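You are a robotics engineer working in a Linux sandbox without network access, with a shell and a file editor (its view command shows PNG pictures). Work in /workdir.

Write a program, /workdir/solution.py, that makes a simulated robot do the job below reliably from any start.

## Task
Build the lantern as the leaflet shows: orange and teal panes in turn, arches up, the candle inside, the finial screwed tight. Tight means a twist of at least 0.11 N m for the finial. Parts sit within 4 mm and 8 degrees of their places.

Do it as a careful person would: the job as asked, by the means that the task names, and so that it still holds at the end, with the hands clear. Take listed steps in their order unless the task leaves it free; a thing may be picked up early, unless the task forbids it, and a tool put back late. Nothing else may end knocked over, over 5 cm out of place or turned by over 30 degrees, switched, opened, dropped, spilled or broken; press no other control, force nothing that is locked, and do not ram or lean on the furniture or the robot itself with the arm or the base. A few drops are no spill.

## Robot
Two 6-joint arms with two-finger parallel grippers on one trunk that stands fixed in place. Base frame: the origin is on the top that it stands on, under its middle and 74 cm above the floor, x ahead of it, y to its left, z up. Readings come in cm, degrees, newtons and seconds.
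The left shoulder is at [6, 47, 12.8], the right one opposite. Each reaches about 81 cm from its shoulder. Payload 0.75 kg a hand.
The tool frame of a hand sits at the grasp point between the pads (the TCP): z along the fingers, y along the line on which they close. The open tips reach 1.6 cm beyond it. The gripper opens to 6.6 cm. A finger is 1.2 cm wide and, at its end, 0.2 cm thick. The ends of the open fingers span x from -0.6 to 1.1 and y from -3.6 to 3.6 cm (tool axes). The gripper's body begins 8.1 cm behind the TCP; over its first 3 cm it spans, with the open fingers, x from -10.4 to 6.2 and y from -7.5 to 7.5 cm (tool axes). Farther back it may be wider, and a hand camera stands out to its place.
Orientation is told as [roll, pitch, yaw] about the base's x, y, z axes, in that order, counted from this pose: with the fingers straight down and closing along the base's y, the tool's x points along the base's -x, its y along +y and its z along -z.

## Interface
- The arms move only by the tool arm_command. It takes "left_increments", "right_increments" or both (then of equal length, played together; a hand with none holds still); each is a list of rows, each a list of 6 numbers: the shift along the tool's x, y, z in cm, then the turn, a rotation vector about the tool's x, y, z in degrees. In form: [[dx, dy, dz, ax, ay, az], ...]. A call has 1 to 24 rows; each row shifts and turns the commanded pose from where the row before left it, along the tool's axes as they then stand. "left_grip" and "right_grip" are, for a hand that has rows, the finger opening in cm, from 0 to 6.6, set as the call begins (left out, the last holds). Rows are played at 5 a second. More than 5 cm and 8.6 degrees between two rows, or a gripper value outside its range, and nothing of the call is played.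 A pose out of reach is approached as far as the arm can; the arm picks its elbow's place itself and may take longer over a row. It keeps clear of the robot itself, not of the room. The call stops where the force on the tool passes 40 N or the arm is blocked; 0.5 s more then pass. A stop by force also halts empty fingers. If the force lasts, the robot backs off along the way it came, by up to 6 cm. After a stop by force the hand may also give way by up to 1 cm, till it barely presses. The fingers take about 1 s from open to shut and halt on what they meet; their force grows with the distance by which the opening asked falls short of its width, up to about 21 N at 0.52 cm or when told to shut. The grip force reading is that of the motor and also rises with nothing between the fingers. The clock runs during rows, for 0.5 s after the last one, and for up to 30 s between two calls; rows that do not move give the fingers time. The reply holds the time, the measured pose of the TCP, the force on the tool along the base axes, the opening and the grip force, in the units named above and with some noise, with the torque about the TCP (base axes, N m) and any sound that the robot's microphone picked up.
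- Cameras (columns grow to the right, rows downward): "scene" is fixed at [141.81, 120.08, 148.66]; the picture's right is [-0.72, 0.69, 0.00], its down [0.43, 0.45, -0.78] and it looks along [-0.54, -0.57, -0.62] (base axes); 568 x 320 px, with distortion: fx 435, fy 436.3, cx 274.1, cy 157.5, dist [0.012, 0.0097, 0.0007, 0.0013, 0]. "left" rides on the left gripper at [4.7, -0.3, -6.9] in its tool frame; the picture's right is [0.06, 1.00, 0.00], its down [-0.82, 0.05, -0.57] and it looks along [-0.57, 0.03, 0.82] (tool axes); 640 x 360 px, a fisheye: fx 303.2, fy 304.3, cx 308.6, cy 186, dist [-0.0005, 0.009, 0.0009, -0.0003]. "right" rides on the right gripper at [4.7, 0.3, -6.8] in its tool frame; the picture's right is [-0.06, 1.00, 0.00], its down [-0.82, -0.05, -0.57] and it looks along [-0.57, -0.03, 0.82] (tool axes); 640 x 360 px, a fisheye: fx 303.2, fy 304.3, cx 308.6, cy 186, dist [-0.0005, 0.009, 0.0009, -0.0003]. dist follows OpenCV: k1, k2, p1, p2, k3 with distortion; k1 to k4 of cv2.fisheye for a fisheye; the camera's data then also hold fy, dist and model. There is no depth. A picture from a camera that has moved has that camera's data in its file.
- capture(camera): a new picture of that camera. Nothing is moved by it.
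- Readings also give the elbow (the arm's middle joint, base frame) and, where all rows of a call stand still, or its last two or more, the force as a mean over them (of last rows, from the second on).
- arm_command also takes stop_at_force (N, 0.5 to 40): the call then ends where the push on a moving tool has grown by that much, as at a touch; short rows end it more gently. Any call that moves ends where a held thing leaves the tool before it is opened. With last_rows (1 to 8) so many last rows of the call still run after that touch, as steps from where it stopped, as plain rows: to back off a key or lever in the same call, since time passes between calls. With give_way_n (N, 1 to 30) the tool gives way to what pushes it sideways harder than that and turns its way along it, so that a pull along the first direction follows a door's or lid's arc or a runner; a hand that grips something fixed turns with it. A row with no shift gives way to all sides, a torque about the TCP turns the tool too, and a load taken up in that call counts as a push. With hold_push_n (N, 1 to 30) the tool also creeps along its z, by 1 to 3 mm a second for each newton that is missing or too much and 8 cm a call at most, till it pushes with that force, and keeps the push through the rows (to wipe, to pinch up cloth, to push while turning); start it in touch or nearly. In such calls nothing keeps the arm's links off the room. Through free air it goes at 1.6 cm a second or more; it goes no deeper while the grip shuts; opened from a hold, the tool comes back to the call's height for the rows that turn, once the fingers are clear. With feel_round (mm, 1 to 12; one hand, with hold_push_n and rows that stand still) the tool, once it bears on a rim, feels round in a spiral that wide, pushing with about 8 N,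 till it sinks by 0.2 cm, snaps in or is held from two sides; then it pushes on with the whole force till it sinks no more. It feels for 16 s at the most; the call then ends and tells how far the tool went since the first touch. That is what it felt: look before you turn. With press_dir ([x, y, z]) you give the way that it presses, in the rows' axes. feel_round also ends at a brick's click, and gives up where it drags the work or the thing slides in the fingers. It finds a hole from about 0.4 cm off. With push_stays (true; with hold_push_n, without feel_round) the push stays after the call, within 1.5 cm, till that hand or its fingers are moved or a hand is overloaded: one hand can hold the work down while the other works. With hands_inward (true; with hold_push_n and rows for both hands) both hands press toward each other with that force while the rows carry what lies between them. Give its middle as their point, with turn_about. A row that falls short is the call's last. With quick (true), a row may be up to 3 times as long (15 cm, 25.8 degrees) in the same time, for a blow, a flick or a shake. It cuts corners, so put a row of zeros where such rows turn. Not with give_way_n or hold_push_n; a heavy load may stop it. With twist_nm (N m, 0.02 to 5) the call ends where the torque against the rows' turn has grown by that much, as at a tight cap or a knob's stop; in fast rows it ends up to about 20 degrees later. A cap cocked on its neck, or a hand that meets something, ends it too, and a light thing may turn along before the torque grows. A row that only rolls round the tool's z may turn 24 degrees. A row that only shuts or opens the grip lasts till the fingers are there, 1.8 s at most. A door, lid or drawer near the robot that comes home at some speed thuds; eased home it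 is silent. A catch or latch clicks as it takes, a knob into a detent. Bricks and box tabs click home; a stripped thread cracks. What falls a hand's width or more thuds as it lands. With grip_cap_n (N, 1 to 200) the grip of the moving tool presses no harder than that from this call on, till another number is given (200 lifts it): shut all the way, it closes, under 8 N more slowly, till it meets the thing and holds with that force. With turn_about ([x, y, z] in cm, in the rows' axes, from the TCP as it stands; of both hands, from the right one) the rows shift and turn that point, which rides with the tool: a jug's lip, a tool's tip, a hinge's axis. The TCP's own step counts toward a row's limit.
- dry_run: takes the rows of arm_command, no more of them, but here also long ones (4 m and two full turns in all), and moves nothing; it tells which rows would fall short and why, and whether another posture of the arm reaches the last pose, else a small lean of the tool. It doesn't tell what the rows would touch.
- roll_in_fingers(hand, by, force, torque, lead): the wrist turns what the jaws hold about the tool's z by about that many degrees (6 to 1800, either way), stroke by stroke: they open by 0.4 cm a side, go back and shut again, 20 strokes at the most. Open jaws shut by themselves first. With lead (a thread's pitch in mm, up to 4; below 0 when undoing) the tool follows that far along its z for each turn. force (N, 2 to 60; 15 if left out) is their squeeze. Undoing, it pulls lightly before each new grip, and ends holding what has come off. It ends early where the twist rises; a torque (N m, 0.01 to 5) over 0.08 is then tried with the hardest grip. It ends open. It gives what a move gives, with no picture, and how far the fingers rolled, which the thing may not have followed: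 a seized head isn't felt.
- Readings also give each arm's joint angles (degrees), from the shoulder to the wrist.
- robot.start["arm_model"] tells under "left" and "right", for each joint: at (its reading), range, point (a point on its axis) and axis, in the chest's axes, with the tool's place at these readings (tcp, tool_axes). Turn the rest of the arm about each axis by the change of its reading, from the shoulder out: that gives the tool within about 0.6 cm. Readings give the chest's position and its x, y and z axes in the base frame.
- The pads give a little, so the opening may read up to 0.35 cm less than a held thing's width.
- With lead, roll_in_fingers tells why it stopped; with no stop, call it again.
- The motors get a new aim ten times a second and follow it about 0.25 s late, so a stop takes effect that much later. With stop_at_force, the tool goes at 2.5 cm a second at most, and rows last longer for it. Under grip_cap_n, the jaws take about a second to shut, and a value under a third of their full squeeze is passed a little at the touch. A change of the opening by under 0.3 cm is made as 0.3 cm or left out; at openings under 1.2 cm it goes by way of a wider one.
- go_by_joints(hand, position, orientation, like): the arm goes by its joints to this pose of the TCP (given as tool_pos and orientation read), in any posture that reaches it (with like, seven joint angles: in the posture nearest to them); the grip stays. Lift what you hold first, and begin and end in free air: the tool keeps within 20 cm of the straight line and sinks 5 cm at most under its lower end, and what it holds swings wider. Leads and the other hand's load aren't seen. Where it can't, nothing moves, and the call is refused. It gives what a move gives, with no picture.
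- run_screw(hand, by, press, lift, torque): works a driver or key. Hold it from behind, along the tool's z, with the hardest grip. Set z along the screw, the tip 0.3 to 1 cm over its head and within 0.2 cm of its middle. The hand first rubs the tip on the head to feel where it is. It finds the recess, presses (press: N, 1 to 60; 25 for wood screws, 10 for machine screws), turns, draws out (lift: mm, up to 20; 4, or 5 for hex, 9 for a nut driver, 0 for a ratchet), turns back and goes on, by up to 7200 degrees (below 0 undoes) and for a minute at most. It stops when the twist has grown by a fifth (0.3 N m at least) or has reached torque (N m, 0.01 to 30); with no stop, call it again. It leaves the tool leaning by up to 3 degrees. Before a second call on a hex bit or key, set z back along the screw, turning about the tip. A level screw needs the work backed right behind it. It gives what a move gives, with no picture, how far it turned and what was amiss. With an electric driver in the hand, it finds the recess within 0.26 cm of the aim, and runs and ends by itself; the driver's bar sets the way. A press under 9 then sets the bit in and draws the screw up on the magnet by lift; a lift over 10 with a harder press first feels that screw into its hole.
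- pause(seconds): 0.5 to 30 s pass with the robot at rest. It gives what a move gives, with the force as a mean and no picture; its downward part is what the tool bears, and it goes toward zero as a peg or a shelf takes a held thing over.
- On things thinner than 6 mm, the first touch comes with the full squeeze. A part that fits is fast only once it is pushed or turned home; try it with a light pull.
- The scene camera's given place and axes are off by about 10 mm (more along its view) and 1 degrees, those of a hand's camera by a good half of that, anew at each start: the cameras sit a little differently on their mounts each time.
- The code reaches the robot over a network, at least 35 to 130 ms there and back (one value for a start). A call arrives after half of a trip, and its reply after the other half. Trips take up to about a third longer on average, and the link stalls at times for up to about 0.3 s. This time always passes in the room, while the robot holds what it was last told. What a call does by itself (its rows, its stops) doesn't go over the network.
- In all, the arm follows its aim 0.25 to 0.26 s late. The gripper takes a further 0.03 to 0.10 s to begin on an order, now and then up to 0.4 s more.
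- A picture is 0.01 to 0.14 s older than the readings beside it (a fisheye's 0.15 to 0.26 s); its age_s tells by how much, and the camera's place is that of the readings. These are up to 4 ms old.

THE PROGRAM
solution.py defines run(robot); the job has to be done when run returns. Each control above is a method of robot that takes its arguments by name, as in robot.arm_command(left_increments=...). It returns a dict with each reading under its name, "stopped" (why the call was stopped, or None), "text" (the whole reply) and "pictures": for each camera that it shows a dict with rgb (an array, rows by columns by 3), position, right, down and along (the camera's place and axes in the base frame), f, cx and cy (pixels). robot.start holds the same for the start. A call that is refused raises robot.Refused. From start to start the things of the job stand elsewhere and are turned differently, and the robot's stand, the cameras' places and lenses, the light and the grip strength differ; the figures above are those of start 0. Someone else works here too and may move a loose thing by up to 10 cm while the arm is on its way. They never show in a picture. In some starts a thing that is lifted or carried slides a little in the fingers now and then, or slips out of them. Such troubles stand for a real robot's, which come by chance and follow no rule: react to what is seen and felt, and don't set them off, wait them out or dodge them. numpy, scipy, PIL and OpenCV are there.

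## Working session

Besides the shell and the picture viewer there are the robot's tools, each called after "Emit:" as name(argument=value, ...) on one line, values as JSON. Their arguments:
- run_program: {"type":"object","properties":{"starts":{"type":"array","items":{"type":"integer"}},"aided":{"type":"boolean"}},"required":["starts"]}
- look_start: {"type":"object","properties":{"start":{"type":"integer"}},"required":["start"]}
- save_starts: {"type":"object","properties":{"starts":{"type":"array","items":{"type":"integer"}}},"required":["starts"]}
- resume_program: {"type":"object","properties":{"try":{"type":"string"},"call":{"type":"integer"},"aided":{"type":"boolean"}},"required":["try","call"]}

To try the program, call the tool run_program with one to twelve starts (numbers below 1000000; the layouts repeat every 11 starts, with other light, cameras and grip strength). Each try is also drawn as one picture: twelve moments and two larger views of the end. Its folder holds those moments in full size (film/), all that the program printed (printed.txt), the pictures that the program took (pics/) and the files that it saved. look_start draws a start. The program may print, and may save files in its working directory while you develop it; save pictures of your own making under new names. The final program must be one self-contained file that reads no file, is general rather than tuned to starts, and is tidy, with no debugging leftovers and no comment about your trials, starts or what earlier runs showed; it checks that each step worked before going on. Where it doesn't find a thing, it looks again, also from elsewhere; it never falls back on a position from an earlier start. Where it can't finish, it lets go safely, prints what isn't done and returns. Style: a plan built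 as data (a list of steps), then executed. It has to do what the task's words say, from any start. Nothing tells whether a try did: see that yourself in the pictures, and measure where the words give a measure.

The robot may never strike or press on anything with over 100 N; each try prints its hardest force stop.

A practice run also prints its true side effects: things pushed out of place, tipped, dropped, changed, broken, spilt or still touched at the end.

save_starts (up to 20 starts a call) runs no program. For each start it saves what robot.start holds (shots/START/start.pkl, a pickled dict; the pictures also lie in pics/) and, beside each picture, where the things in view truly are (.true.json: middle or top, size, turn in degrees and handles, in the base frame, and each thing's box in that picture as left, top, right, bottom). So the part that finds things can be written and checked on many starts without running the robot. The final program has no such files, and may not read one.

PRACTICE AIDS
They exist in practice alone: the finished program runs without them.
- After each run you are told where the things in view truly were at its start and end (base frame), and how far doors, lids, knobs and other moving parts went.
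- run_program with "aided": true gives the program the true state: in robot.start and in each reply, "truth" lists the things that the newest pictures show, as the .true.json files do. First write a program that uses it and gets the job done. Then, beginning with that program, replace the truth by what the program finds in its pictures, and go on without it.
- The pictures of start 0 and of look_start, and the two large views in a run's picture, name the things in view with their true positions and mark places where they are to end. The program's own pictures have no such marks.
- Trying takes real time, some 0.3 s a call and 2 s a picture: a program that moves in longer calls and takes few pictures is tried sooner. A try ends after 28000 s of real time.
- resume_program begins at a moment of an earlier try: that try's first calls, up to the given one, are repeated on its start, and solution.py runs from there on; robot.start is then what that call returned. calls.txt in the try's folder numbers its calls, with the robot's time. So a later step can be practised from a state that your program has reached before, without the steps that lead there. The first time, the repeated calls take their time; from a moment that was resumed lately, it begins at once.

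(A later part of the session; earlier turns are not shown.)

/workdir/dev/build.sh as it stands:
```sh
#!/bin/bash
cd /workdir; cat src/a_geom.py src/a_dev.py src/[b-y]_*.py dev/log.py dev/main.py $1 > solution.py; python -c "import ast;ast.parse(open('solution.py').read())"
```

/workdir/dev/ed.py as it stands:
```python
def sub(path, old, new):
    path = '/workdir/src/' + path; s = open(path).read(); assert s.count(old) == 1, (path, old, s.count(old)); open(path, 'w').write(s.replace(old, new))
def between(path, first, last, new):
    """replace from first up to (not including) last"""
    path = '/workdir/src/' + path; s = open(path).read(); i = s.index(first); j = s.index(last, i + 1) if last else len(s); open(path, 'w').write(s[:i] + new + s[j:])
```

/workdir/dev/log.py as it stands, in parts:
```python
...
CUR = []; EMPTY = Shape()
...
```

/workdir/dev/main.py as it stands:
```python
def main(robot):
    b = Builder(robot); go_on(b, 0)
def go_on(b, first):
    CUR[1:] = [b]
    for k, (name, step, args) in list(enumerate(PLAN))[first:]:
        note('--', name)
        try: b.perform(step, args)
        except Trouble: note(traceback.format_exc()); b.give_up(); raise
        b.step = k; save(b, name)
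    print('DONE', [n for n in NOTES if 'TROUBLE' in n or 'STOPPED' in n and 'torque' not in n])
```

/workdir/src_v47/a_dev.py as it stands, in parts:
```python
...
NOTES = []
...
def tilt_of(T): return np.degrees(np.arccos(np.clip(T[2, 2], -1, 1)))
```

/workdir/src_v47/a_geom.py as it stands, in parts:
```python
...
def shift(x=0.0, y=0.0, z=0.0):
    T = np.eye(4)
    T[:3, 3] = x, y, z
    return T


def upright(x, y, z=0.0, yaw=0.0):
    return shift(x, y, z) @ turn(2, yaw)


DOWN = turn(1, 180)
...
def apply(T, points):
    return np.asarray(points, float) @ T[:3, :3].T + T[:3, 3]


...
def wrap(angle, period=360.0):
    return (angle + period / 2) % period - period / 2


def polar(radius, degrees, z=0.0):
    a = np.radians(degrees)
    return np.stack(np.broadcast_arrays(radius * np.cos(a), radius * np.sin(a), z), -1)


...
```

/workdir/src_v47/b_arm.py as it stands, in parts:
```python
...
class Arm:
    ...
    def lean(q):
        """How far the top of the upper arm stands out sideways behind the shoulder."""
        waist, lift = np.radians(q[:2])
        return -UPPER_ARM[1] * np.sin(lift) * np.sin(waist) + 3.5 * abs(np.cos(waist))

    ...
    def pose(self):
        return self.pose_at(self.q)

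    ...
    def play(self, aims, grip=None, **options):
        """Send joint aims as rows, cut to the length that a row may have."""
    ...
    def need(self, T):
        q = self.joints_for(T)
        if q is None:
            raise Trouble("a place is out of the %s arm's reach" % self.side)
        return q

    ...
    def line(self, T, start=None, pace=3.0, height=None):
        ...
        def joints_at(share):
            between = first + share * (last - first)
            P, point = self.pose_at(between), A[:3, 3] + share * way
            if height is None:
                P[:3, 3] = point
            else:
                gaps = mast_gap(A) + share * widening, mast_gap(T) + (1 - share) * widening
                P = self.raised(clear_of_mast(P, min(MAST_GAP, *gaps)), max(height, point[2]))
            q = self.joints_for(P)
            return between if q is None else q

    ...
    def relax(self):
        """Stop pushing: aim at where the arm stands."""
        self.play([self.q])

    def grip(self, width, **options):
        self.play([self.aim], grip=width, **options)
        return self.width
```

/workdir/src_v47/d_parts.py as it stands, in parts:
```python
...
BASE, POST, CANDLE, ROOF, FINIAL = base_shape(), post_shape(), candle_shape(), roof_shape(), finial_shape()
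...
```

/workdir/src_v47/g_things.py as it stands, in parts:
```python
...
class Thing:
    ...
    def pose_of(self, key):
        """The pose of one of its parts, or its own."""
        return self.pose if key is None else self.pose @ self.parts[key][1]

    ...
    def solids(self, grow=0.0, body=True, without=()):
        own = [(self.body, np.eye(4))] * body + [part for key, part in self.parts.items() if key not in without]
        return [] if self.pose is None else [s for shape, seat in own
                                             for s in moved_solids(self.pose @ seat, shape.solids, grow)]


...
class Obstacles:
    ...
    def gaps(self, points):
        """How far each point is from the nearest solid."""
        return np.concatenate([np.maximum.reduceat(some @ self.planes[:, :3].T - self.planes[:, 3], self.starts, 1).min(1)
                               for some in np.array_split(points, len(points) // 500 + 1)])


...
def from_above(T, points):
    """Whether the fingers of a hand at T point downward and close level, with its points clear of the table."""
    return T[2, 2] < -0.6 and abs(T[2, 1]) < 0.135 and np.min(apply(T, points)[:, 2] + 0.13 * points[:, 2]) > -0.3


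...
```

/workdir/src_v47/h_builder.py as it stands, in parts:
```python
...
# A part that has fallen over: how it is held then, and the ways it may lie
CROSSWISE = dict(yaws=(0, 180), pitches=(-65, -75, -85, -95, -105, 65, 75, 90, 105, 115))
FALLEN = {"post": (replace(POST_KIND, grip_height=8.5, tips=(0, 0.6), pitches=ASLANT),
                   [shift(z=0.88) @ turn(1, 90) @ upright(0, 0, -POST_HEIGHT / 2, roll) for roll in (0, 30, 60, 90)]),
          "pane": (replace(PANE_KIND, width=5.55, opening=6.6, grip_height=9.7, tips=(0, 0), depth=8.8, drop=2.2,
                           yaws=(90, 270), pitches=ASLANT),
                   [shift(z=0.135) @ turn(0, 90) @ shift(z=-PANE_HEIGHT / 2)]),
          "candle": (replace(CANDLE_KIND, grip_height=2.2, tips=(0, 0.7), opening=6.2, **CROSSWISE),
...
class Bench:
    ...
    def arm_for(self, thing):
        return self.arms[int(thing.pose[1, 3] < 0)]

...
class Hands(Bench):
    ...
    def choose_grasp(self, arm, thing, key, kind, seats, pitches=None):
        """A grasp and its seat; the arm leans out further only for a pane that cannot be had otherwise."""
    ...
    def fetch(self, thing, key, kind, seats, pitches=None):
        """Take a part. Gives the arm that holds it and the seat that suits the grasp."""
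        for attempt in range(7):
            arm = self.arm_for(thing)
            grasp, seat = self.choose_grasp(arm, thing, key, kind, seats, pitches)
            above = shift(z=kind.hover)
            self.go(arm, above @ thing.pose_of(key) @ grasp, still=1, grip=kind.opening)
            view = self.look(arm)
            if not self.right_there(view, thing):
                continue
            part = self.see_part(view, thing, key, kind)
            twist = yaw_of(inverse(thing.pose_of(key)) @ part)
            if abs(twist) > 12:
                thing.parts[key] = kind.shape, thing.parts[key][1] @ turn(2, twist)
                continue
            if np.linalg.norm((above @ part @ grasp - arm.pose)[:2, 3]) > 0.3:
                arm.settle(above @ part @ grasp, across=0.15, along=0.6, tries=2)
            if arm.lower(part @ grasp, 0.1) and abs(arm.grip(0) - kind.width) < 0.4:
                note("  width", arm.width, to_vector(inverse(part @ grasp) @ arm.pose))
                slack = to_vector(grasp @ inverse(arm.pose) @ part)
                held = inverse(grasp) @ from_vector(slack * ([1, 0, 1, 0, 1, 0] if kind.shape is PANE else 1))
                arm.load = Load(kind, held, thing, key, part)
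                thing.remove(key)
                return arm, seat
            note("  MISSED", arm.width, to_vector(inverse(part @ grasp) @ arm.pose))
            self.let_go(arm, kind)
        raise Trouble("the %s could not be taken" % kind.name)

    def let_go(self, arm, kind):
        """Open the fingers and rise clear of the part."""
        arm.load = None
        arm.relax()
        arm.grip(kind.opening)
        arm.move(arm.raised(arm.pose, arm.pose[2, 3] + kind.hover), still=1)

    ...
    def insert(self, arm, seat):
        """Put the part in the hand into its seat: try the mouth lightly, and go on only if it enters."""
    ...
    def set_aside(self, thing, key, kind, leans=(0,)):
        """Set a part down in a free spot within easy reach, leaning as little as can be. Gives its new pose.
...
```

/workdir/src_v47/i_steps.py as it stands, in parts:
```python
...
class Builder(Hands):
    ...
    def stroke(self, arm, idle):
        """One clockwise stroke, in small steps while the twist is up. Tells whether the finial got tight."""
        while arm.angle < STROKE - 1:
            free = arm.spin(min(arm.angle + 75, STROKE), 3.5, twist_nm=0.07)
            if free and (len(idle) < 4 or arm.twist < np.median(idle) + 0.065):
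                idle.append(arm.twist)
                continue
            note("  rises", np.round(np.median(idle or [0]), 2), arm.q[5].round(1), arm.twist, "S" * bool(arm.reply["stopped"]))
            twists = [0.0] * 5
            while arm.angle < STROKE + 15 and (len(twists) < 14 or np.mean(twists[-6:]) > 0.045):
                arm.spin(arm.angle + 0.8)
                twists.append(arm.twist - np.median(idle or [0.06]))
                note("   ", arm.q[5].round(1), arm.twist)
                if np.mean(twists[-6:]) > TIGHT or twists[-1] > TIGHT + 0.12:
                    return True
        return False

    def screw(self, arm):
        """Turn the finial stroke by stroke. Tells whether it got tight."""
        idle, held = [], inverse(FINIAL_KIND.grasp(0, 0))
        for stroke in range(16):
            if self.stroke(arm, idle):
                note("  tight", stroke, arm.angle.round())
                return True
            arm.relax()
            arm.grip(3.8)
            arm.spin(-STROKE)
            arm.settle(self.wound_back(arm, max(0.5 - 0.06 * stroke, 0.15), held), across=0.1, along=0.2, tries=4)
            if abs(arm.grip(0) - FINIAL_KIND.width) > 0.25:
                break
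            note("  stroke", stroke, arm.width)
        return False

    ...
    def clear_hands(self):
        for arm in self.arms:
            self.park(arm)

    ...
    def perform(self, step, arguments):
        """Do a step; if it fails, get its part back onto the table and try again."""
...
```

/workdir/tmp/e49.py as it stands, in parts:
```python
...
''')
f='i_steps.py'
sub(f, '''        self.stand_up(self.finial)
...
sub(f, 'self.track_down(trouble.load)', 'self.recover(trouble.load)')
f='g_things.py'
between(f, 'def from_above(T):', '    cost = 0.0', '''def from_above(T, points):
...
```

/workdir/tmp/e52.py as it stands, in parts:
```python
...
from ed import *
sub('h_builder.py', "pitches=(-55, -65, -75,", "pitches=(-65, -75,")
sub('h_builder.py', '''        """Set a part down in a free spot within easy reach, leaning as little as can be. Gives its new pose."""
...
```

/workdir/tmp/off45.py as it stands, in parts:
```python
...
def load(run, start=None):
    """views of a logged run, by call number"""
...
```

```bash
cd /workdir && cat > tmp/t56.py <<'EOF'
import pickle, glob, sys, numpy as np, re
np.set_printoptions(suppress=True, precision=2, linewidth=200)
run, s, a, b = map(int, sys.argv[1:5]); side = sys.argv[5]
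L = pickle.load(open('runs/%03d_start%d/log.pkl' % (run, s), 'rb'))
last = None
for n, name, kw, r in L['calls']:
    if name == 'arm_command' and side + '_increments' in kw:
        z = r[side + '_tool_pos'][2]
        if a <= n <= b: print(n, len(kw[side + '_increments']), np.sum(kw[side + '_increments'], 0), 'down %.2f' % (last - z), 'F', r[side + '_wrist_force'], r[side + '_joint angles'], {k: v for k, v in kw.items() if 'incr' not in k})
        last = z
EOF
python tmp/t56.py 53 316 570 592 right; grep -n "on stud" runs/053_start315/notes.txt; python - <<'EOF'
import pickle
L = pickle.load(open('/workdir/runs/053_start316/log.pkl', 'rb'))
print([c[3]['text'] for c in L['calls'] if c[0] == 582][0][:900].split('truth')[0])
EOF
```

```text
571 1 [-0.19  0.    0.5  -0.35  0.61  0.77] down 1.18 F [5.4, 24.0, 7.7] [77.4, 33.2, 0.0, 42.7, -3.2, 106.6, -149.7] {}
572 1 [ 0.12  0.12 -0.3   0.33  0.41 -0.14] down -0.01 F [2.8, 9.9, 0.5] [77.3, 33.2, 0.0, 42.6, -3.2, 106.5, -149.8] {}
573 1 [-0.15 -0.09 -0.09 -0.07  0.01 -0.08] down -0.04 F [4.7, 25.7, 7.4] [77.3, 32.8, 0.0, 43.2, -3.2, 105.9, -149.9] {}
574 1 [ 0.02 -0.03 -0.06 -0.12 -0.09  0.09] down -0.05 F [0.7, 0.0, -7.9] [77.3, 32.8, 0.0, 43.1, -3.5, 106.2, -149.9] {}
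575 1 [-0.04 -0.06 -0.12  0.48  0.03  0.  ] down -0.41 F [-1.3, -6.8, -10.0] [77.4, 32.8, 0.0, 42.2, -3.5, 106.7, -149.9] {}
576 3 [-0.08  0.01  0.74 -0.04  0.03 -0.18] down 0.53 F [5.0, 22.6, 9.5] [77.4, 32.4, 0.0, 44.0, -3.5, 105.1, -149.9] {}
579 22 [ 0.  0.  0.  0.  0. 75.] down -0.08 F [0.0, 2.0, -3.2] [77.4, 31.8, 0.0, 44.9, -3.1, 104.8, -75.4] {'twist_nm': 0.07}
580 22 [ 0.  0.  0.  0. -0. 75.] down -0.02 F [3.3, 10.9, 1.1] [77.4, 31.5, 0.0, 45.3, -3.2, 104.5, -0.2] {'twist_nm': 0.07}
581 22 [ 0.  0.  0.  0. -0. 75.] down -0.19 F [1.8, 7.0, 1.7] [77.2, 31.5, 0.0, 45.0, -3.1, 104.8, 74.7] {'twist_nm': 0.07}
582 22 [ 0.   0.   0.  -0.  -0.  74.8] down -0.13 F [-1.0, -6.2, -6.0] [77.2, 31.5, 0.0, 44.8, -3.1, 105.1, 149.6] {'twist_nm': 0.07}
583 1 [-0.16  0.11 -0.23  0.12 -0.17 -0.11] down -0.01 F [-2.9, -12.0, -10.4] [77.2, 31.5, 0.0, 44.7, -3.1, 105.1, 149.6] {}
584 1 [0. 0. 0. 0. 0. 0.] down -0.41 F [-1.9, -11.6, -7.5] [77.2, 31.5, 0.0, 43.9, -3.1, 105.8, 149.6] {'right_grip': 3.8}
585 24 [   0.     0.     0.    -0.     0.  -179.8] down 0.27 F [2.6, 11.0, 3.0] [77.2, 31.4, 0.0, 44.6, -3.0, 105.3, -29.9] {}
586 16 [   0.      0.      0.      0.     -0.   -119.86] down -0.14 F [-0.7, 0.5, -0.5] [77.2, 31.4, 0.0, 44.3, -3.1, 105.3, -149.7] {}
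587 1 [ 0.37 -0.25  0.89 -0.63  0.57  0.23] down 0.34 F [1.6, 4.5, 4.6] [77.3, 31.4, 0.0, 45.1, -3.8, 103.8, -149.8] {}
588 1 [-0.07 -0.07  0.08  0.02 -0.29  0.07] down 0.04 F [0.0, -4.9, -1.2] [77.5, 31.4, 0.0, 45.2, -3.9, 103.8, -149.6] {}
589 1 [ 0.07  0.07  0.    0.11 -0.02  0.  ] down 0.01 F [-0.8, -2.6, -0.7] [77.5, 31.4, 0.0, 45.2, -3.8, 103.9, -149.6] {}
590 1 [ 0.07 -0.01  0.17 -0.09 -0.04 -0.01] down 0.25 F [-3.4, -12.4, -4.2] [77.5, 31.6, 0.0, 45.1, -3.8, 103.9, -149.6] {}
591 1 [0. 0. 0. 0. 0. 0.] down 0.02 F [2.1, 4.7, 5.1] [77.1, 31.6, 0.0, 45.2, -3.8, 103.5, -149.7] {'right_grip': 0.0}
592 1 [ 0.15  0.24 -0.46  0.42  0.65  0.32] down -0.01 F [2.1, 4.8, 2.4] [77.1, 31.7, 0.0, 45.2, -3.8, 103.5, -149.7] {}
453:590  on stud [-0.01  0.01  0.73  0.38  0.08 -0.37]
time: 926.7
left_tool_pos: [5.67, 12.84, 24.38]
left_orientation: [-0.2, -40.5, -45.5]
left_wrist_force: [-0.3, -0.8, -0.2]
left_torque: [0.02, 0.05, -0.03]
left_gripper_width: 6.58
left_grip_force: 0.0
left_joint angles: [110.7, -17.2, 0.0, 114.2, -39.2, 68.6, 75.2]
left_elbow: [7.09, 50.0, 43.21]
right_tool_pos: [17.95, 0.98, 22.48]
right_orientation: [2.0, -2.7, -73.3]
right_wrist_force: [-1.0, -6.2, -6.0]
right_torque: [-0.12, -0.17, 0.0]
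right_gripper_width: 2.45
right_grip_force: 33.0
right_joint angles: [77.2, 31.5, 0.0, 44.8, -3.1, 105.1, 149.6]
right_elbow: [10.59, -26.82, 35.3]
right joints allow a turn about the tool's z of: [20.0, -320.0]
chest position: [-0.01, 0.01, 12.8]
chest axes: [[1.0, 0.0, 0.0], [0.0, 1.0, 0.0], [0.0, 0.0, 1.0]]
```

```bash
cd /workdir; python tmp/t56.py 51 304 578 586 right | cut -c1-220; python - <<'EOF'
import pickle
L = pickle.load(open('/workdir/runs/051_start304/log.pkl', 'rb'))
for c in L['calls']:
    if c[0] in (579, 583, 584, 585): print(c[0], c[1], [l for l in c[3]['text'].split('truth')[0].split('\n') if not l.startswith(('left', 'chest', 'time', 'right_t', 'right_g', 'right_o', 'right_w', 'right_j'))], c[3].get('right_tool_pos'), c[3].get('right_orientation'))
L = pickle.load(open('/workdir/runs/053_start317/log.pkl', 'rb'))
for c in L['calls']:
    if c[0] in (570, 571): print(c[0], c[1], c[3]['text'].split('truth')[0][:600])
EOF
```

```text
580 24 [-12.54  23.12 -11.29  18.91 -13.02  89.35] down 6.06 F [-4.7, 5.6, 2.4] [130.4, -19.4, 0.0, 121.9, -43.2, 72.5, 43.0] {'right_grip': 4.6}
581 16 [ 15.36   5.76   4.59 -14.98  -8.04  25.34] down 14.63 F [-1.6, -1.1, 4.9] [150.9, -23.5, 0.0, 158.6, -62.3, 48.0, 115.4] {'right_grip': 4.6}
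583 24 [ -9.27 -17.98 -10.9    3.85  54.63 -29.24] down -5.86 F [-3.3, 3.5, 2.4] [139.0, -25.2, 0.0, 143.9, -45.7, 64.9, 82.8] {}
585 24 [-24.37 -21.83  -2.57  14.08  55.01  77.42] down -0.61 F [-2.3, 2.0, 1.7] [135.0, -24.2, 0.0, 140.9, -42.6, 67.5, 80.1] {}
579 dry_run ['every row is in reach'] None None
583 arm_command ['right_elbow: [11.6, -51.91, 42.5]', "right joints allow a turn about the tool's z of: [90.0, -250.0]", 'the right upper arm leant on something, up to 32 N', 'stops so far: 1', 'stopped in row 11 (right hand): the arm was blocked; the commanded pose is now the measured one'] [-0.84, -23.92, 12.96] [-18.4, -37.0, 83.9]
584 arm_command ['right_elbow: [11.61, -51.82, 42.51]', 'stops so far: 1'] [-0.87, -23.92, 12.95] [-18.5, -37.0, 84.3]
585 arm_command ['right_elbow: [10.9, -51.89, 42.6]', "right joints allow a turn about the tool's z of: [90.0, -250.0]", 'the right upper arm leant on something, up to 32 N', 'stops so far: 2', 'stopped in row 5 (right hand): the arm was blocked; the commanded pose is now the measured one'] [0.18, -23.55, 13.57] [-18.7, -34.7, 79.3]
570 dry_run right hand would fall short: row 17 (row 17: the arm would meet the robot's body; short by 0.8 cm and 0.0 degrees; no clear posture reaches the last pose from here; it does with the tool turned by [-13.0, -4.0, 6.0] degrees about the base axes)
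571 dry_run right hand would fall short: row 11 (row 11: the arm would meet the robot's body; short by 0.5 cm and 0.0 degrees; no clear posture reaches the last pose from here; it does with the tool turned by [-6.0, -13.0, 4.0] degrees about the base axes)
```

```bash
cd /workdir && cat dev/sim.py | head -70; cat dev/off.py | head -50
```

```text
"""kinematic dry run of the planner: perfect arm, perfect sight"""
exec(open('/workdir/dev/off.py').read())
import time
LAY={}; V=len(sys.argv)>2
for st in range(110,121):
    L=pickle.load(open('/workdir/runs/028_start%d/log.pkl'%st,'rb')); tr={}
    for t in L['start']['truth']+[t for r in L['views'] for t in r['truth'] or []]: tr[t['name'], round(t['centre'][0]), round(t['centre'][1])] = t
    tr=list(tr.values()); g=lambda n:[t for t in tr if n in t['name']]; P=lambda n:upright(*np.mean([t['centre'][:2] for t in g(n)],0),0,g(n)[0]['yaw'])
    LAY[st%11]=dict(start=L['start'],base=P('lantern base'),candle=P('candle'),finial=P('finial'),roof=P('roof'),block=P('lantern post'),rack=P(' pane'))
class Sim(Builder):
    def look(s,arm): arm.hand=arm.pose; return arm
    def sight(s,*a,**k): return True
    def see_part(s,v,thing,key,kind): s.kind=kind; s.ex=(thing,key); return thing.pose_of(key)
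    def see_load(s,*a): return 1.0
    def side_view(s,*a): return None
    def check(s,*a): return True
    def screw(s,*a): return True
    def straighten_roof(s): pass
    def check_finial(s): pass
    def locate(s,*a): return True
def play(self,aims,grip=None,**o):
    b=self.b
    if grip is not None: self.width=grip if grip else (b.kind.width if b.kind else self.width-1.5)
    obs=Obstacles(b.solids(*b.ex) if b.ex[1] in b.ex[0].parts or b.ex[1] is None else b.solids()); hp=hand_points(self.width); other=b.arms[self is b.arms[0]]
    for aim in aims:
        for q in np.linspace(self.q,aim,3)[1:]:
            P=self.pose_at(q); b.gap=min(b.gap,obs.gaps(apply(P,hp)).min()) if b.kind else b.gap; b.lean[self.sign>0]=max(b.lean[self.sign>0],self.lean(q))
            if V and b.kind and obs.gaps(apply(P,hp)).min()<-0.25: print('   hand',b.step,P[:3,3].round(1),apply(P,hp)[obs.gaps(apply(P,hp)).argmin()].round(1),obs.gaps(apply(P,hp)).min().round(1))
            if V and self.load and np.linalg.norm((P-self.pose)[:2,3])>0.3 and len(aims)>6:
                pts=apply(P@self.load.held,self.load.kind.shape.lines[::3,:3]); g=obs.gaps(pts)
                if g.min()<0.3: print('   load',b.step,P[:3,3].round(1),pts[g.argmin()].round(1),g.min().round(1))
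            if self.load and np.linalg.norm((P-self.pose)[:2,3])>0.3 and len(aims)>6: b.lgap=min(b.lgap,obs.gaps(apply(P@self.load.held,self.load.kind.shape.lines[::3,:3])).min())
            g=Obstacles(moved_solids(other.pose,[HAND_HULL])).gaps(apply(P,hp)).min(); b.agap=min(b.agap,g)
            if V and g<2.5: print('   arms',b.step,self.side,self.load is not None,P[:3,3].round(1),other.pose[:3,3].round(1),g.round(1))
        self.q=self.aim=aim.copy()
    self.reply={'stopped':None,self.side+'_wrist_force':[0,0,0]}; return True
Arm.play=play; Arm.gets_to=lambda *a: True
def simulate(k,lay,verbose=False):
    global note
    out=[]; note=lambda *a:out.append(a)
    b=Sim(FakeRobot(lay['start'])); b.kind=None; b.ex=(Thing('',MAST,0),None); b.lean=[0,0]; b.agap=99; b.gap=b.lgap=9
    for n in ('base','candle','finial','roof','block','rack'): getattr(b,n).pose=lay[n].copy()
    for a in b.arms: a.b=b
    b.colours={i:'orange' if r<3 else 'teal' for r,i in enumerate(sorted(range(6),key=lambda i:abs(b.rack.pose_of(i)[1,3])))}
    for a in sorted(b.arms,key=lambda a:-abs(a.pose[1,3])): b.park(a)
    for a in b.arms:
        for l in LOOKOUTS: b.look_round(a,l)
    line='%s survey lean %.1f'%(k,max(b.lean))
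    for a in b.arms: a.room=MOST_ROOM if -a.sign*lay['start']['pictures']['scene']['position'][1]>70 else 10 if (a is b.arm_for(b.rack))!=(k==7) else 13.5
    line+=' room%s'%[a.room for a in b.arms]; t0=time.time()
    for name,f,args in PLAN[1:]:
        b.gap=b.lgap=9; out.clear(); b.step=name
        try: getattr(b,f.__name__)(*args)
        except Trouble as e: import traceback; line+=' TROUBLE %s %s'%(name,[(f.name,f.lineno) for f in traceback.extract_tb(e.__traceback__)][2:]); break
        G=[o for o in out if o[0]=='  grasp']
        if name=='set the base': line+=' base%s'%np.r_[b.base.pose[:2,3],wrap(yaw_of(b.base.pose)-yaw_of(lay['base']))].round(1)
        elif G: line+=' %s%s:%.0f/p%d'%(name.split()[-1][0] if name[:3]=='the' else name[0],'*'*(len(G)-1),G[-1][1],G[-1][2])+('!h%.1f'%b.gap if b.gap<0.25 else '')+('!l%.1f'%b.lgap if b.lgap<0.3 else '')+''.join('<%.1f>'%o[1] for o in out if o[0]=='  watch')
    print(line,'lean',np.round(b.lean,1),'arms %.0f'%b.agap,'%.0fs'%(time.time()-t0),flush=True)
if __name__=='__main__':
    for k in eval(sys.argv[1]): simulate(k,LAY[k])
import os
if os.path.exists('/workdir/tmp/m.png'): os.remove('/workdir/tmp/m.png')
import glob, pickle, copy, json, sys, os
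for _f in sorted(glob.glob('/workdir/src/[a-y]_*.py')): exec(compile(open(_f).read(), _f, 'exec'))
def note(*a): print(*a)
np.set_printoptions(suppress=True, precision=3, linewidth=160)
class FakeRobot:
    def __init__(s, start): s.start = start
def shots(n): return pickle.load(open('/workdir/shots/%d/start.pkl' % n, 'rb'))
def old_views(run, start):
    rb = FakeRobot(shots(start)); arms = {s: Arm(rb, s) for s in ('left', 'right')}; V = {}
    for n, r in pickle.load(open('/workdir/runs/%s/log.pkl' % run, 'rb')):
        side = list(r['pictures'])[0]; arms[side].take(r['move']); V[n] = View(r['pictures'][side], arms[side]); V[n].truth = r.get('truth')
    return arms, V
def overlay(v, items, sc=2, crop=None, gamma=0.7, blockers=None):
    im = cv2.resize(np.clip(255 * (v.rgb[:, :, ::-1] / 255.) ** gamma, 0, 255).astype(np.uint8), None, fx=sc, fy=sc, interpolation=cv2.INTER_CUBIC)
    allp = []
    for (shape, T), col in zip(items, [(0, 255, 0), (255, 0, 255), (255, 255, 0), (0, 0, 255)] * 9):
        E = v.visible(shape, T, blockers or []); uv = v.project(apply(T, E[:, :3])); allp.append(uv)
        for u in uv: cv2.circle(im, tuple(int(x) for x in ((u + .5) * sc - .5) * 16), 13, col, -1, cv2.LINE_AA, 4)
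    if crop is not None:
        if len(crop) == 2:
            c = (np.vstack(allp).min(0) + np.vstack(allp).max(0)) / 2 if len(np.vstack(allp)) else np.array([320, 180])
            x0 = int(np.clip(c[0] - crop[0] / 2, 0, 640 - crop[0])); y0 = int(np.clip(c[1] - crop[1] / 2, 0, 360 - crop[1])); crop = (x0, y0, x0 + crop[0], y0 + crop[1])
        im = im[int(crop[1] * sc):int(crop[1] * sc) + int((crop[3] - crop[1]) * sc), int(crop[0] * sc):int(crop[0] * sc) + int((crop[2] - crop[0]) * sc)]
    return im
def sheet(ims, cols, path='/workdir/tmp/m.png'):
    h = max(i.shape[0] for i in ims); w = max(i.shape[1] for i in ims)
    ims = [cv2.copyMakeBorder(i, 0, h - i.shape[0], 0, w - i.shape[1], 0) for i in ims]
    while len(ims) % cols: ims.append(np.zeros_like(ims[0]))
    cv2.imwrite(path, np.vstack([np.hstack(ims[i:i + cols]) for i in range(0, len(ims), cols)]))
def cal_views():
    arms, V = old_views('005_start4', 4)
    for s, (e, eye) in pickle.load(open('/workdir/tmp/cal4.pkl', 'rb')).items(): arms[s].errors, arms[s].eye = e, eye
    for v in V.values(): v.locate()
    return arms, V
def zoom(v, point, w, h, sc, items=(), gamma=0.7):
    c = v.project(np.array(point, float)); x0 = int(np.clip(c[0] - w / 2, 0, 640 - w)); y0 = int(np.clip(c[1] - h / 2, 0, 360 - h))
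    return overlay(v, items, sc, (x0, y0, x0 + w, y0 + h), gamma)
def load(run, start=None):
    """views of a logged run, by call number"""
    run = glob.glob('/workdir/runs/%03d_start%s' % (run, '*' if start is None else start))[0]; L = pickle.load(open(run + '/log.pkl', 'rb')); rb = FakeRobot(shots(0))
    if L.get('start') and 'arm_model' in L['start'] and L['start']['pictures']: rb = FakeRobot(L['start'])
    L['dir'] = run
    caps = [c[0] for c in L['calls'] if c[1] == 'capture']; allf = sorted(glob.glob(run + '/pics/*.png'), key=lambda f: int(os.path.basename(f).split('_')[0]))
    files = dict(zip(caps, allf[len(allf) - len(caps):]))
    class VS(dict):
        def __missing__(s, n):
            r = recs[n]; a = Arm(rb, r['side']); a.q, a.width, a.errors, a.eye = r['q'], r['width'], r['errors'], r['eye']
            if 'shoulder' in r: a.shoulder = r['shoulder']
```

```bash
cd /workdir && cat > tmp/e57.py <<'EOF'
import sys; sys.path.insert(0, 'dev')
from ed import *
sub('h_builder.py', "CROSSWISE = dict(yaws=(0, 180),", "CROSSWISE = dict(yaws=(0, 12, -12, 180, 168, 192),")
sub('g_things.py', "abs(T[2, 1]) < 0.135", "abs(T[2, 1]) < 0.22")
sub('h_builder.py', """            above = shift(z=kind.hover)
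""", """            above = shift(*-kind.hover * (thing.pose_of(key) @ grasp if thing is self.fallen else DOWN)[:3, 2])
""")
sub('b_arm.py', """            between = first + share * (last - first)
            P, point""", """            between = first + share * (last - first)
            while self.lean(between) > max(self.room, self.lean(first)):
                between += [0, 0.5, -0.5, 0, 0, 0]
            P, point""")
sub('i_steps.py', '''        """One clockwise stroke, in small steps while the twist is up. Tells whether the finial got tight."""
''', '''        """One clockwise stroke, in small steps while the twist is up. Tells whether the finial got tight.

        The hand bears down lightly, so that it does not lift the roof by the finial.
        """
        arm.play([arm.need(shift(z=-0.45) @ arm.pose)])
''')
sub('i_steps.py', """            arm.relax()
            arm.grip(3.8)
""", """            arm.grip(3.8)
""")
EOF
python tmp/e57.py && cat > tmp/reach.py <<'EOF'
class Done(Exception): pass
def main(robot):
    b = Builder(robot); CUR[1:] = [b]
    b.perform(Builder.survey, ()); b.clear_hands()
    rng = np.random.default_rng(5); home = b.finial.pose.copy()
    b.finial.pose = b.candle.pose = b.roof.pose = None; b.block.parts = {}; b.rack.parts = {}
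    b.base.pose = upright(17, 0, 0, 0); b.base.parts = {'roof': (ROOF, shift(z=12.6))}; b.tallest = 20.7
    out = []
    def fetch(thing, key, kind, seats):
        arm = b.arm_for(thing); grasp, seat = b.choose_grasp(arm, thing, key, kind, seats)
        g = [n for n in NOTES if 'grasp' in n][-1].split(); raise Done('%.0f/%s/%s/%.0f' % (float(g[-3]), g[-2], g[-1], tilt_of(seat)))
    b.fetch = fetch
    while len(out) < 14:
        p = home[:3, 3] + polar(4.5 * np.sqrt(rng.random()), 360 * rng.random()); yaw = 360 * rng.random()
        b.fallen.pose, b.fallen.parts = None, {0: (FINIAL, FALLEN['finial'][1][0])}
        if Obstacles(b.solids()).gaps(np.array([p + [0, 0, 1], p + polar(2, yaw, 1)])).min() < 1.5: continue
        b.fallen.pose = upright(*p, yaw); arm = b.arm_for(b.fallen); r = p - arm.shoulder; n = robot.n
        try: b.set_aside(b.fallen, 0, FALLEN['finial'][0], leans=(10, 20, 30, 40, 90))
        except (Done, Trouble) as e: out.append('r%.0f a%.0f n%d %s' % (np.hypot(*r[:2]), wrap(yaw - np.degrees(np.arctan2(r[1], r[0]))), robot.n - n, str(e) if isinstance(e, Done) else 'NONE'))
    print([a.room for a in b.arms], ' | '.join(out))
EOF
dev/build.sh tmp/reach.py; python dev/sim.py "range(11)" | cut -c1-400 | sed 's/<[^>]*>//g'
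```

```text
0 survey lean 9.5 room[10, 13.5] base[17.2  0.7 -0. ] c:0/p0 p:2/p5 p:1/p-5 p:1/p5 p:0/p0 p:0/p0 p:0/p0 o:4/p-5 o:7/p-10 o:3/p0 t:3/p0 t:7/p10 t:0/p0 r*:0/p5 f*:0/p0 lean [10.2 13.8] arms 3 16s
1 survey lean 9.5 room[10, 13.5] base[16.8  1.8 -0. ] c:0/p0 p:3/p5 p:1/p-5 p:0/p5 p:0/p0 p:0/p0 p:0/p0 o:3/p0 o:3/p0 o:4/p-5 t:3/p0 t:7/p-5 t:0/p0 r*:0/p0 f*:1/p0 lean [ 9.7 13.8] arms 3 13s
2 survey lean 9.5 room[23.0, 13.5] base[17.4  0.9 15. ] c:0/p0 p:2/p5 p:0/p-5 p:1/p5 p:0/p0 p:0/p0 p:0/p0 o:7/p-10 o:6/p-10 o:3/p0 t:3/p0 t:7/p-10 t:0/p0 r*:0/p0 f*:1/p0 lean [21.9 13.8] arms 3 19s
3 survey lean 9.5 room[13.5, 23.0] base[17.1 -2.  -0. ] c:0/p0 p:3/p5 p:0/p-5 p:1/p5 p:0/p5 p:4/p15 p:4/p15 o:4/p-5 o:7/p5 o:3/p0 t:3/p0 t:4/p-5 t:1/p0 r*:0/p0 f*:1/p0 lean [13.1 18.1] arms 4 14s
4 survey lean 9.5 room[13.5, 23.0] base[16.9 -1.6  0. ] c:0/p0 p:2/p5 p:1/p-5!h0.2 p:1/p5 p:1/p5 p:4/p15 p:6/p20 o:7/p-10 o:5/p-5 o:3/p0 t:3/p0 t:7/p5 t:1/p0 r*:0/p0 f*:1/p0 lean [13.  19.8] arms 3 18s
5 survey lean 9.5 room[13.5, 23.0] base[17.2 -1.5 12. ] c:0/p0 p:2/p5 p:1/p-5!h0.2 p:2/p10 p:2/p10 p:8/p20 p:10/p25 o:4/p0 o:5/p-5 o:3/p0 t:3/p0 t:7/p-10 t:0/p0 r*:0/p0 f*:1/p0 lean [13.7 20. ] arms 3 18s
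6 survey lean 9.5 room[10, 13.5] base[16.5 -0.4 26.9] c:1/p5 p:1/p0 p:0/p0 p:1/p5 p:0/p0 p:0/p0 p:1/p5 o:10/p5!h0.2 o:10/p-15 o:3/p0 t:4/p0 t:9/p15 t:4/p15 r*:1/p5 f*:0/p0!h0.1 lean [10.1 13.7] arms 4 14s
7 survey lean 9.5 room[13.5, 10] base[16.8  1.8  0. ] c:2/p5 p:3/p-5 p:1/p-5 p:1/p5 p:1/p5 p:0/p0 p:1/p5 o:3/p0 o:6/p-5 o:3/p0 t:3/p0 t:4/p-5 t:0/p0 r*:0/p5 f*:1/p0 lean [13.   9.5] arms 3 14s
8 survey lean 9.5 room[10, 13.5] base[17.2  1.5 -0. ] c:0/p0 p:3/p5 p:0/p-5 p:1/p5 p:0/p0 p:0/p0 p:0/p0 o:3/p0 o:5/p-5 o:3/p0 t:3/p0 t:7/p-10 t:1/p5 r*:2/p10 f*:1/p0 lean [10.2 13.8] arms 3 14s
9 survey lean 9.5 room[10, 13.5] base[17.1  1.3  0. ] c:0/p0 p:2/p5 p:2/p0 p:0/p0 p:2/p10 p:2/p10 p:0/p0 o:14/p-15!h-0.1 o:4/p-5 o:3/p0 t:3/p0 t:8/p-10 t:0/p0 r*:0/p0 f*:1/p0 lean [10.2 13.8] arms 3 17s
10 survey lean 9.5 room[10, 13.5] base[ 18.5   1.2 -27. ] c:0/p0 p:2/p5 p:1/p-5 p:1/p5 p:0/p0 p:0/p0 p:0/p5 o:10/p-10!h0.2 o:3/p0 o:6/p-10 t:3/p0 t:6/p-10 t:0/p0 r*:0/p0 f*:1/p0 lean [10.1 13.8] arms 4 17s
```

```bash
cd /workdir && python - <<'EOF'
import sys; sys.path.insert(0, 'dev')
from ed import *
sub('b_arm.py', "between += [0, 0.5, -0.5, 0, 0, 0]", "between[1:3] += np.sign(between[1]) * np.array([-0.5, 0.5])")
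EOF
dev/build.sh tmp/reach.py
```

```text
(no output)
```

Emit:
run_program(starts=[316,317,313,318], aided=true)

```text
start 316: the program ran to its end; ended at 135 s after 149 calls; force stops 0; side effects: none; picture: runs/054_start316/film.png
truly, at the start (base frame, cm): lantern base middle [18.8, -1.1, 1.3], turned 94.0 degrees; lantern post middle [21.2, -29.4, 7.1], turned 154.0 degrees; orange pane middle [29.2, 12.9, 5.9], turned -165.0 degrees; lantern post middle [23.4, -24.9, 7.1], turned 154.0 degrees; orange pane middle [28.3, 16.4, 5.9], turned -165.0 degrees; lantern post middle [25.6, -20.4, 7.1], turned 154.0 degrees; orange pane middle [27.3, 19.8, 5.9], turned -165.0 degrees; lantern post middle [16.7, -27.2, 7.1], turned 154.0 degrees; teal pane middle [26.4, 23.3, 5.9], turned -165.0 degrees; lantern post middle [18.9, -22.7, 7.1], turned 154.0 degrees; teal pane middle [25.5, 26.8, 5.9], turned -165.0 degrees; lantern post middle [21.1, -18.2, 7.1], turned 154.0 degrees; teal pane middle [24.6, 30.3, 5.9], turned -165.0 degrees; battery candle middle [0.9, -17.0, 3.9], turned 58.0 degrees; lantern roof middle [8.7, 24.2, 4.1], turned 74.0 degrees; finial middle [5.9, -34.1, 1.9], turned 110.0 degrees
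truly, at the end (base frame, cm): lantern base middle [18.8, -1.1, 1.3], turned 94.0 degrees; lantern post middle [21.2, -29.4, 7.1], turned 154.0 degrees; orange pane middle [29.2, 12.9, 5.9], turned -165.0 degrees; lantern post middle [23.4, -24.9, 7.1], turned 154.0 degrees; orange pane middle [28.3, 16.4, 5.9], turned -165.0 degrees; lantern post middle [25.6, -20.4, 7.1], turned 154.0 degrees; orange pane middle [27.3, 19.8, 5.9], turned -165.0 degrees; lantern post middle [16.7, -27.2, 7.1], turned 154.0 degrees; teal pane middle [26.4, 23.3, 5.9], turned -165.0 degrees; lantern post middle [18.9, -22.7, 7.1], turned 154.0 degrees; teal pane middle [25.5, 26.8, 5.9], turned -165.0 degrees; lantern post middle [21.1, -18.2, 7.1], turned 154.0 degrees; teal pane middle [24.6, 30.3, 5.9], turned -165.0 degrees; battery candle middle [0.9, -17.0, 3.9], turned 58.0 degrees; lantern roof middle [8.7, 24.2, 4.1], turned 74.0 degrees; finial middle [5.9, -34.1, 1.9], turned 110.0 degrees
[np.float64(10.0), np.float64(14.759999999999998)] r9 a106 n3 NONE | r14 a58 n15 NONE | r14 a-60 n15 NONE | r10 a-20 n6 NONE | r13 a-112 n13 NONE | r16 a77 n2 80/-65/12/20 | r15 a124 n8 372/105/192/90 | r12 a-57 n7 NONE | r11 a7 n8 NONE | r10 a-65 n7 NONE | r14 a109 n13 NONE | r16 a31 n1 80/-65/12/20 | r17 a-41 n1 80/-65/12/20 | r15 a-175 n1 347/-95/-12/90

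start 317: the program ran to its end; ended at 146 s after 139 calls; force stops 0; side effects: none; picture: runs/054_start317/film.png
truly, at the start (base frame, cm): lantern base middle [15.0, -5.7, 1.3], turned 92.0 degrees; lantern post middle [25.4, -36.9, 7.1], turned -149.0 degrees; orange pane middle [22.1, 10.9, 5.9], turned 161.0 degrees; lantern post middle [22.8, -32.6, 7.1], turned -149.0 degrees; orange pane middle [23.3, 14.3, 5.9], turned 161.0 degrees; lantern post middle [20.3, -28.3, 7.1], turned -149.0 degrees; orange pane middle [24.5, 17.7, 5.9], turned 161.0 degrees; lantern post middle [21.1, -39.5, 7.1], turned -149.0 degrees; teal pane middle [25.6, 21.1, 5.9], turned 161.0 degrees; lantern post middle [18.5, -35.2, 7.1], turned -149.0 degrees; teal pane middle [26.8, 24.5, 5.9], turned 161.0 degrees; lantern post middle [16.0, -30.9, 7.1], turned -149.0 degrees; teal pane middle [28.0, 27.9, 5.9], turned 161.0 degrees; battery candle middle [7.4, -24.5, 3.9], turned 98.0 degrees; lantern roof middle [7.7, 15.3, 4.1], turned 94.0 degrees; finial middle [2.2, -33.6, 1.9], turned 126.0 degrees
truly, at the end (base frame, cm): lantern base middle [15.0, -5.7, 1.3], turned 92.0 degrees; lantern post middle [25.4, -36.9, 7.1], turned -149.0 degrees; orange pane middle [22.1, 10.9, 5.9], turned 161.0 degrees; lantern post middle [22.8, -32.6, 7.1], turned -149.0 degrees; orange pane middle [23.3, 14.3, 5.9], turned 161.0 degrees; lantern post middle [20.3, -28.3, 7.1], turned -149.0 degrees; orange pane middle [24.5, 17.7, 5.9], turned 161.0 degrees; lantern post middle [21.1, -39.5, 7.1], turned -149.0 degrees; teal pane middle [25.6, 21.1, 5.9], turned 161.0 degrees; lantern post middle [18.5, -35.2, 7.1], turned -149.0 degrees; teal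 pane middle [26.8, 24.5, 5.9], turned 161.0 degrees; lantern post middle [16.0, -30.9, 7.1], turned -149.0 degrees; teal pane middle [28.0, 27.9, 5.9], turned 161.0 degrees; battery candle middle [7.4, -24.5, 3.9], turned 98.0 degrees; lantern roof middle [7.7, 15.3, 4.1], turned 94.0 degrees; finial middle [2.2, -33.6, 1.9], turned 126.0 degrees
[np.float64(10.0), np.float64(15.0)] r10 a82 n6 NONE | r15 a42 n4 95/65/192/30 | r14 a-77 n14 NONE | r12 a-38 n11 NONE | r13 a-131 n6 NONE | r18 a64 n1 80/-65/-12/20 | r15 a108 n13 407/115/192/90 | r12 a-77 n8 NONE | r11 a-15 n6 NONE | r11 a-88 n4 NONE | r14 a91 n13 NONE | r17 a17 n1 80/-65/-12/20 | r18 a-54 n1 80/-65/12/20 | r17 a171 n2 327/90/192/90

start 313: the program ran to its end; ended at 127 s after 100 calls; force stops 0; side effects: none; picture: runs/054_start313/film.png
truly, at the start (base frame, cm): lantern base middle [17.7, 3.1, 1.3], turned -123.0 degrees; lantern post middle [2.1, 32.4, 7.1], turned -6.0 degrees; orange pane middle [4.8, -15.0, 5.9], turned -12.0 degrees; lantern post middle [1.6, 27.4, 7.1], turned -6.0 degrees; orange pane middle [4.1, -18.6, 5.9], turned -12.0 degrees; lantern post middle [1.1, 22.4, 7.1], turned -6.0 degrees; orange pane middle [3.3, -22.1, 5.9], turned -12.0 degrees; lantern post middle [7.1, 31.9, 7.1], turned -6.0 degrees; teal pane middle [2.6, -25.6, 5.9], turned -12.0 degrees; lantern post middle [6.6, 26.9, 7.1], turned -6.0 degrees; teal pane middle [1.8, -29.1, 5.9], turned -12.0 degrees; teal pane middle [1.1, -32.6, 5.9], turned -12.0 degrees; battery candle middle [30.8, 23.3, 3.9], turned -96.0 degrees; lantern roof middle [23.0, -20.0, 4.1], turned -82.0 degrees; finial middle [13.6, 33.4, 1.9], turned -66.0 degrees; post block middle [4.1, 27.2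, 1.2], turned -96.0 degrees
truly, at the end (base frame, cm): lantern base middle [17.7, 3.1, 1.3], turned -123.0 degrees; lantern post middle [2.1, 32.4, 7.1], turned -6.0 degrees; orange pane middle [4.8, -15.0, 5.9], turned -12.0 degrees; lantern post middle [1.6, 27.4, 7.1], turned -6.0 degrees; orange pane middle [4.1, -18.6, 5.9], turned -12.0 degrees; lantern post middle [1.1, 22.4, 7.1], turned -6.0 degrees; orange pane middle [3.3, -22.1, 5.9], turned -12.0 degrees; lantern post middle [7.1, 31.9, 7.1], turned -6.0 degrees; teal pane middle [2.6, -25.6, 5.9], turned -12.0 degrees; lantern post middle [6.6, 26.9, 7.1], turned -6.0 degrees; teal pane middle [1.8, -29.1, 5.9], turned -12.0 degrees; lantern post middle [6.1, 21.9, 7.1], turned -6.0 degrees; teal pane middle [1.1, -32.6, 5.9], turned -12.0 degrees; battery candle middle [30.8, 23.3, 3.9], turned -96.0 degrees; lantern roof middle [23.0, -20.0, 4.1], turned -82.0 degrees; finial middle [13.6, 33.4, 1.9], turned -66.0 degrees
[np.float64(14.865000000000002), np.float64(10.0)] r19 a-112 n1 80/-65/-12/20 | r16 a-170 n2 327/90/180/90 | r16 a69 n3 80/-65/12/20 | r18 a159 n0 NONE | r17 a16 n1 80/-65/-12/20 | r11 a-114 n0 NONE | r16 a-112 n13 373/105/168/90 | r17 a82 n2 80/-65/0/20 | r19 a140 n2 81/-65/12/20 | r19 a64 n1 80/-65/-12/20 | r17 a-129 n4 135/75/168/40 | r13 a169 n6 327/90/192/90 | r11 a113 n15 NONE | r13 a-12 n1 91/-65/-12/20

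start 318: the program ran to its end; ended at 156 s after 91 calls; force stops 0; side effects: none; picture: runs/054_start318/film.png
truly, at the start (base frame, cm): lantern base middle [19.6, -4.1, 1.3], turned 72.0 degrees; lantern post middle [23.3, -34.6, 7.1], turned 143.0 degrees; orange pane middle [23.6, 11.8, 5.9], turned 167.0 degrees; lantern post middle [26.3, -30.6, 7.1], turned 143.0 degrees; orange pane middle [24.4, 15.3, 5.9], turned 167.0 degrees; lantern post middle [29.3, -26.6, 7.1], turned 143.0 degrees; orange pane middle [25.2, 18.8, 5.9], turned 167.0 degrees; lantern post middle [19.3, -31.6, 7.1], turned 143.0 degrees; teal pane middle [26.0, 22.3, 5.9], turned 167.0 degrees; lantern post middle [22.3, -27.6, 7.1], turned 143.0 degrees; teal pane middle [26.9, 25.8, 5.9], turned 167.0 degrees; lantern post middle [25.3, -23.6, 7.1], turned 143.0 degrees; teal pane middle [27.7, 29.3, 5.9], turned 167.0 degrees; battery candle middle [4.7, -21.3, 3.9], turned 83.0 degrees; lantern roof middle [3.0, 21.2, 4.1], turned 87.0 degrees; finial middle [12.9, -33.4, 1.9], turned 98.0 degrees
truly, at the end (base frame, cm): lantern base middle [19.6, -4.1, 1.3], turned 72.0 degrees; lantern post middle [23.3, -34.6, 7.1], turned 143.0 degrees; orange pane middle [23.6, 11.8, 5.9], turned 167.0 degrees; lantern post middle [26.3, -30.6, 7.1], turned 143.0 degrees; orange pane middle [24.4, 15.3, 5.9], turned 167.0 degrees; lantern post middle [29.3, -26.6, 7.1], turned 143.0 degrees; orange pane middle [25.2, 18.8, 5.9], turned 167.0 degrees; lantern post middle [19.3, -31.6, 7.1], turned 143.0 degrees; teal pane middle [26.0, 22.3, 5.9], turned 167.0 degrees; lantern post middle [22.3, -27.6, 7.1], turned 143.0 degrees; teal pane middle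 [26.9, 25.8, 5.9], turned 167.0 degrees; lantern post middle [25.3, -23.6, 7.1], turned 143.0 degrees; teal pane middle [27.7, 29.3, 5.9], turned 167.0 degrees; battery candle middle [4.7, -21.3, 3.9], turned 83.0 degrees; lantern roof middle [3.0, 21.2, 4.1], turned 87.0 degrees; finial middle [12.9, -33.4, 1.9], turned 98.0 degrees
[23.0, np.float64(14.759999999999998)] r12 a132 n8 NONE | r10 a13 n1 80/-65/-12/20 | r16 a97 n1 80/-65/12/20 | r14 a30 n1 81/-65/-12/20 | r14 a-43 n7 491/-65/0/20 | r18 a49 n1 80/-65/-12/20 | r18 a-23 n1 80/-65/-12/20 | r15 a-153 n1 327/90/168/90 | r16 a-144 n1 332/90/168/90 | r14 a6 n1 80/-65/-12/20 | r17 a-97 n3 80/-65/-12/20 | r15 a145 n1 329/90/192/90 | r13 a180 n1 372/105/180/90 | r15 a-1 n1 80/-65/-12/20
```

```bash
cd /workdir && cat > tmp/reach2.py <<'EOF'
class Done(Exception): pass
def from_above(T, points): return T[2, 2] < -0.6 and abs(T[2, 1]) < 0.42 and np.min(apply(T, points)[:, 2] + 0.13 * points[:, 2]) > -0.3
def main(robot):
    b = Builder(robot); CUR[1:] = [b]
    b.perform(Builder.survey, ()); b.clear_hands()
    rng = np.random.default_rng(5); home = b.finial.pose.copy()
    b.finial.pose = b.candle.pose = b.roof.pose = None; b.block.parts = {}; b.rack.parts = {}
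    b.base.pose = upright(17, 0, 0, 0); b.base.parts = {'roof': (ROOF, shift(z=12.6))}; b.tallest = 20.7
    out = []
    def fetch(thing, key, kind, seats):
        arm = b.arm_for(thing); grasp, seat = b.choose_grasp(arm, thing, key, kind, seats)
        g = [n for n in NOTES if 'grasp' in n][-1].split(); raise Done('%.0f/%s/%s/%.0f' % (float(g[-3]), g[-2], g[-1], tilt_of(seat)))
    b.fetch = fetch
    K = replace(FALLEN['finial'][0], tips=(0, 0.45), opening=4.2, yaws=(0, 12, -12, 24, -24, 180, 168, 192, 156, 204), pitches=(-55, -65, -75, -85, -95, -105, -115, -125, 55, 65, 75, 90, 105, 115, 125))
    while len(out) < 14:
        p = home[:3, 3] + polar(4.5 * np.sqrt(rng.random()), 360 * rng.random()); yaw = 360 * rng.random()
        b.fallen.pose, b.fallen.parts = None, {0: (FINIAL, FALLEN['finial'][1][0])}
        if Obstacles(b.solids()).gaps(np.array([p + [0, 0, 1], p + polar(2, yaw, 1)])).min() < 1.5: continue
        b.fallen.pose = upright(*p, yaw); arm = b.arm_for(b.fallen); r = p - arm.shoulder; n = robot.n
        try: b.set_aside(b.fallen, 0, K, leans=(10, 20, 30, 40, 90))
        except (Done, Trouble) as e: out.append('r%.0f a%.0f n%d %s' % (np.hypot(*r[:2]), wrap(yaw - np.degrees(np.arctan2(r[1], r[0]))), robot.n - n, str(e) if isinstance(e, Done) else 'NONE'))
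    print(' | '.join(out))
EOF
dev/build.sh tmp/reach2.py
```

```text
(no output)
```

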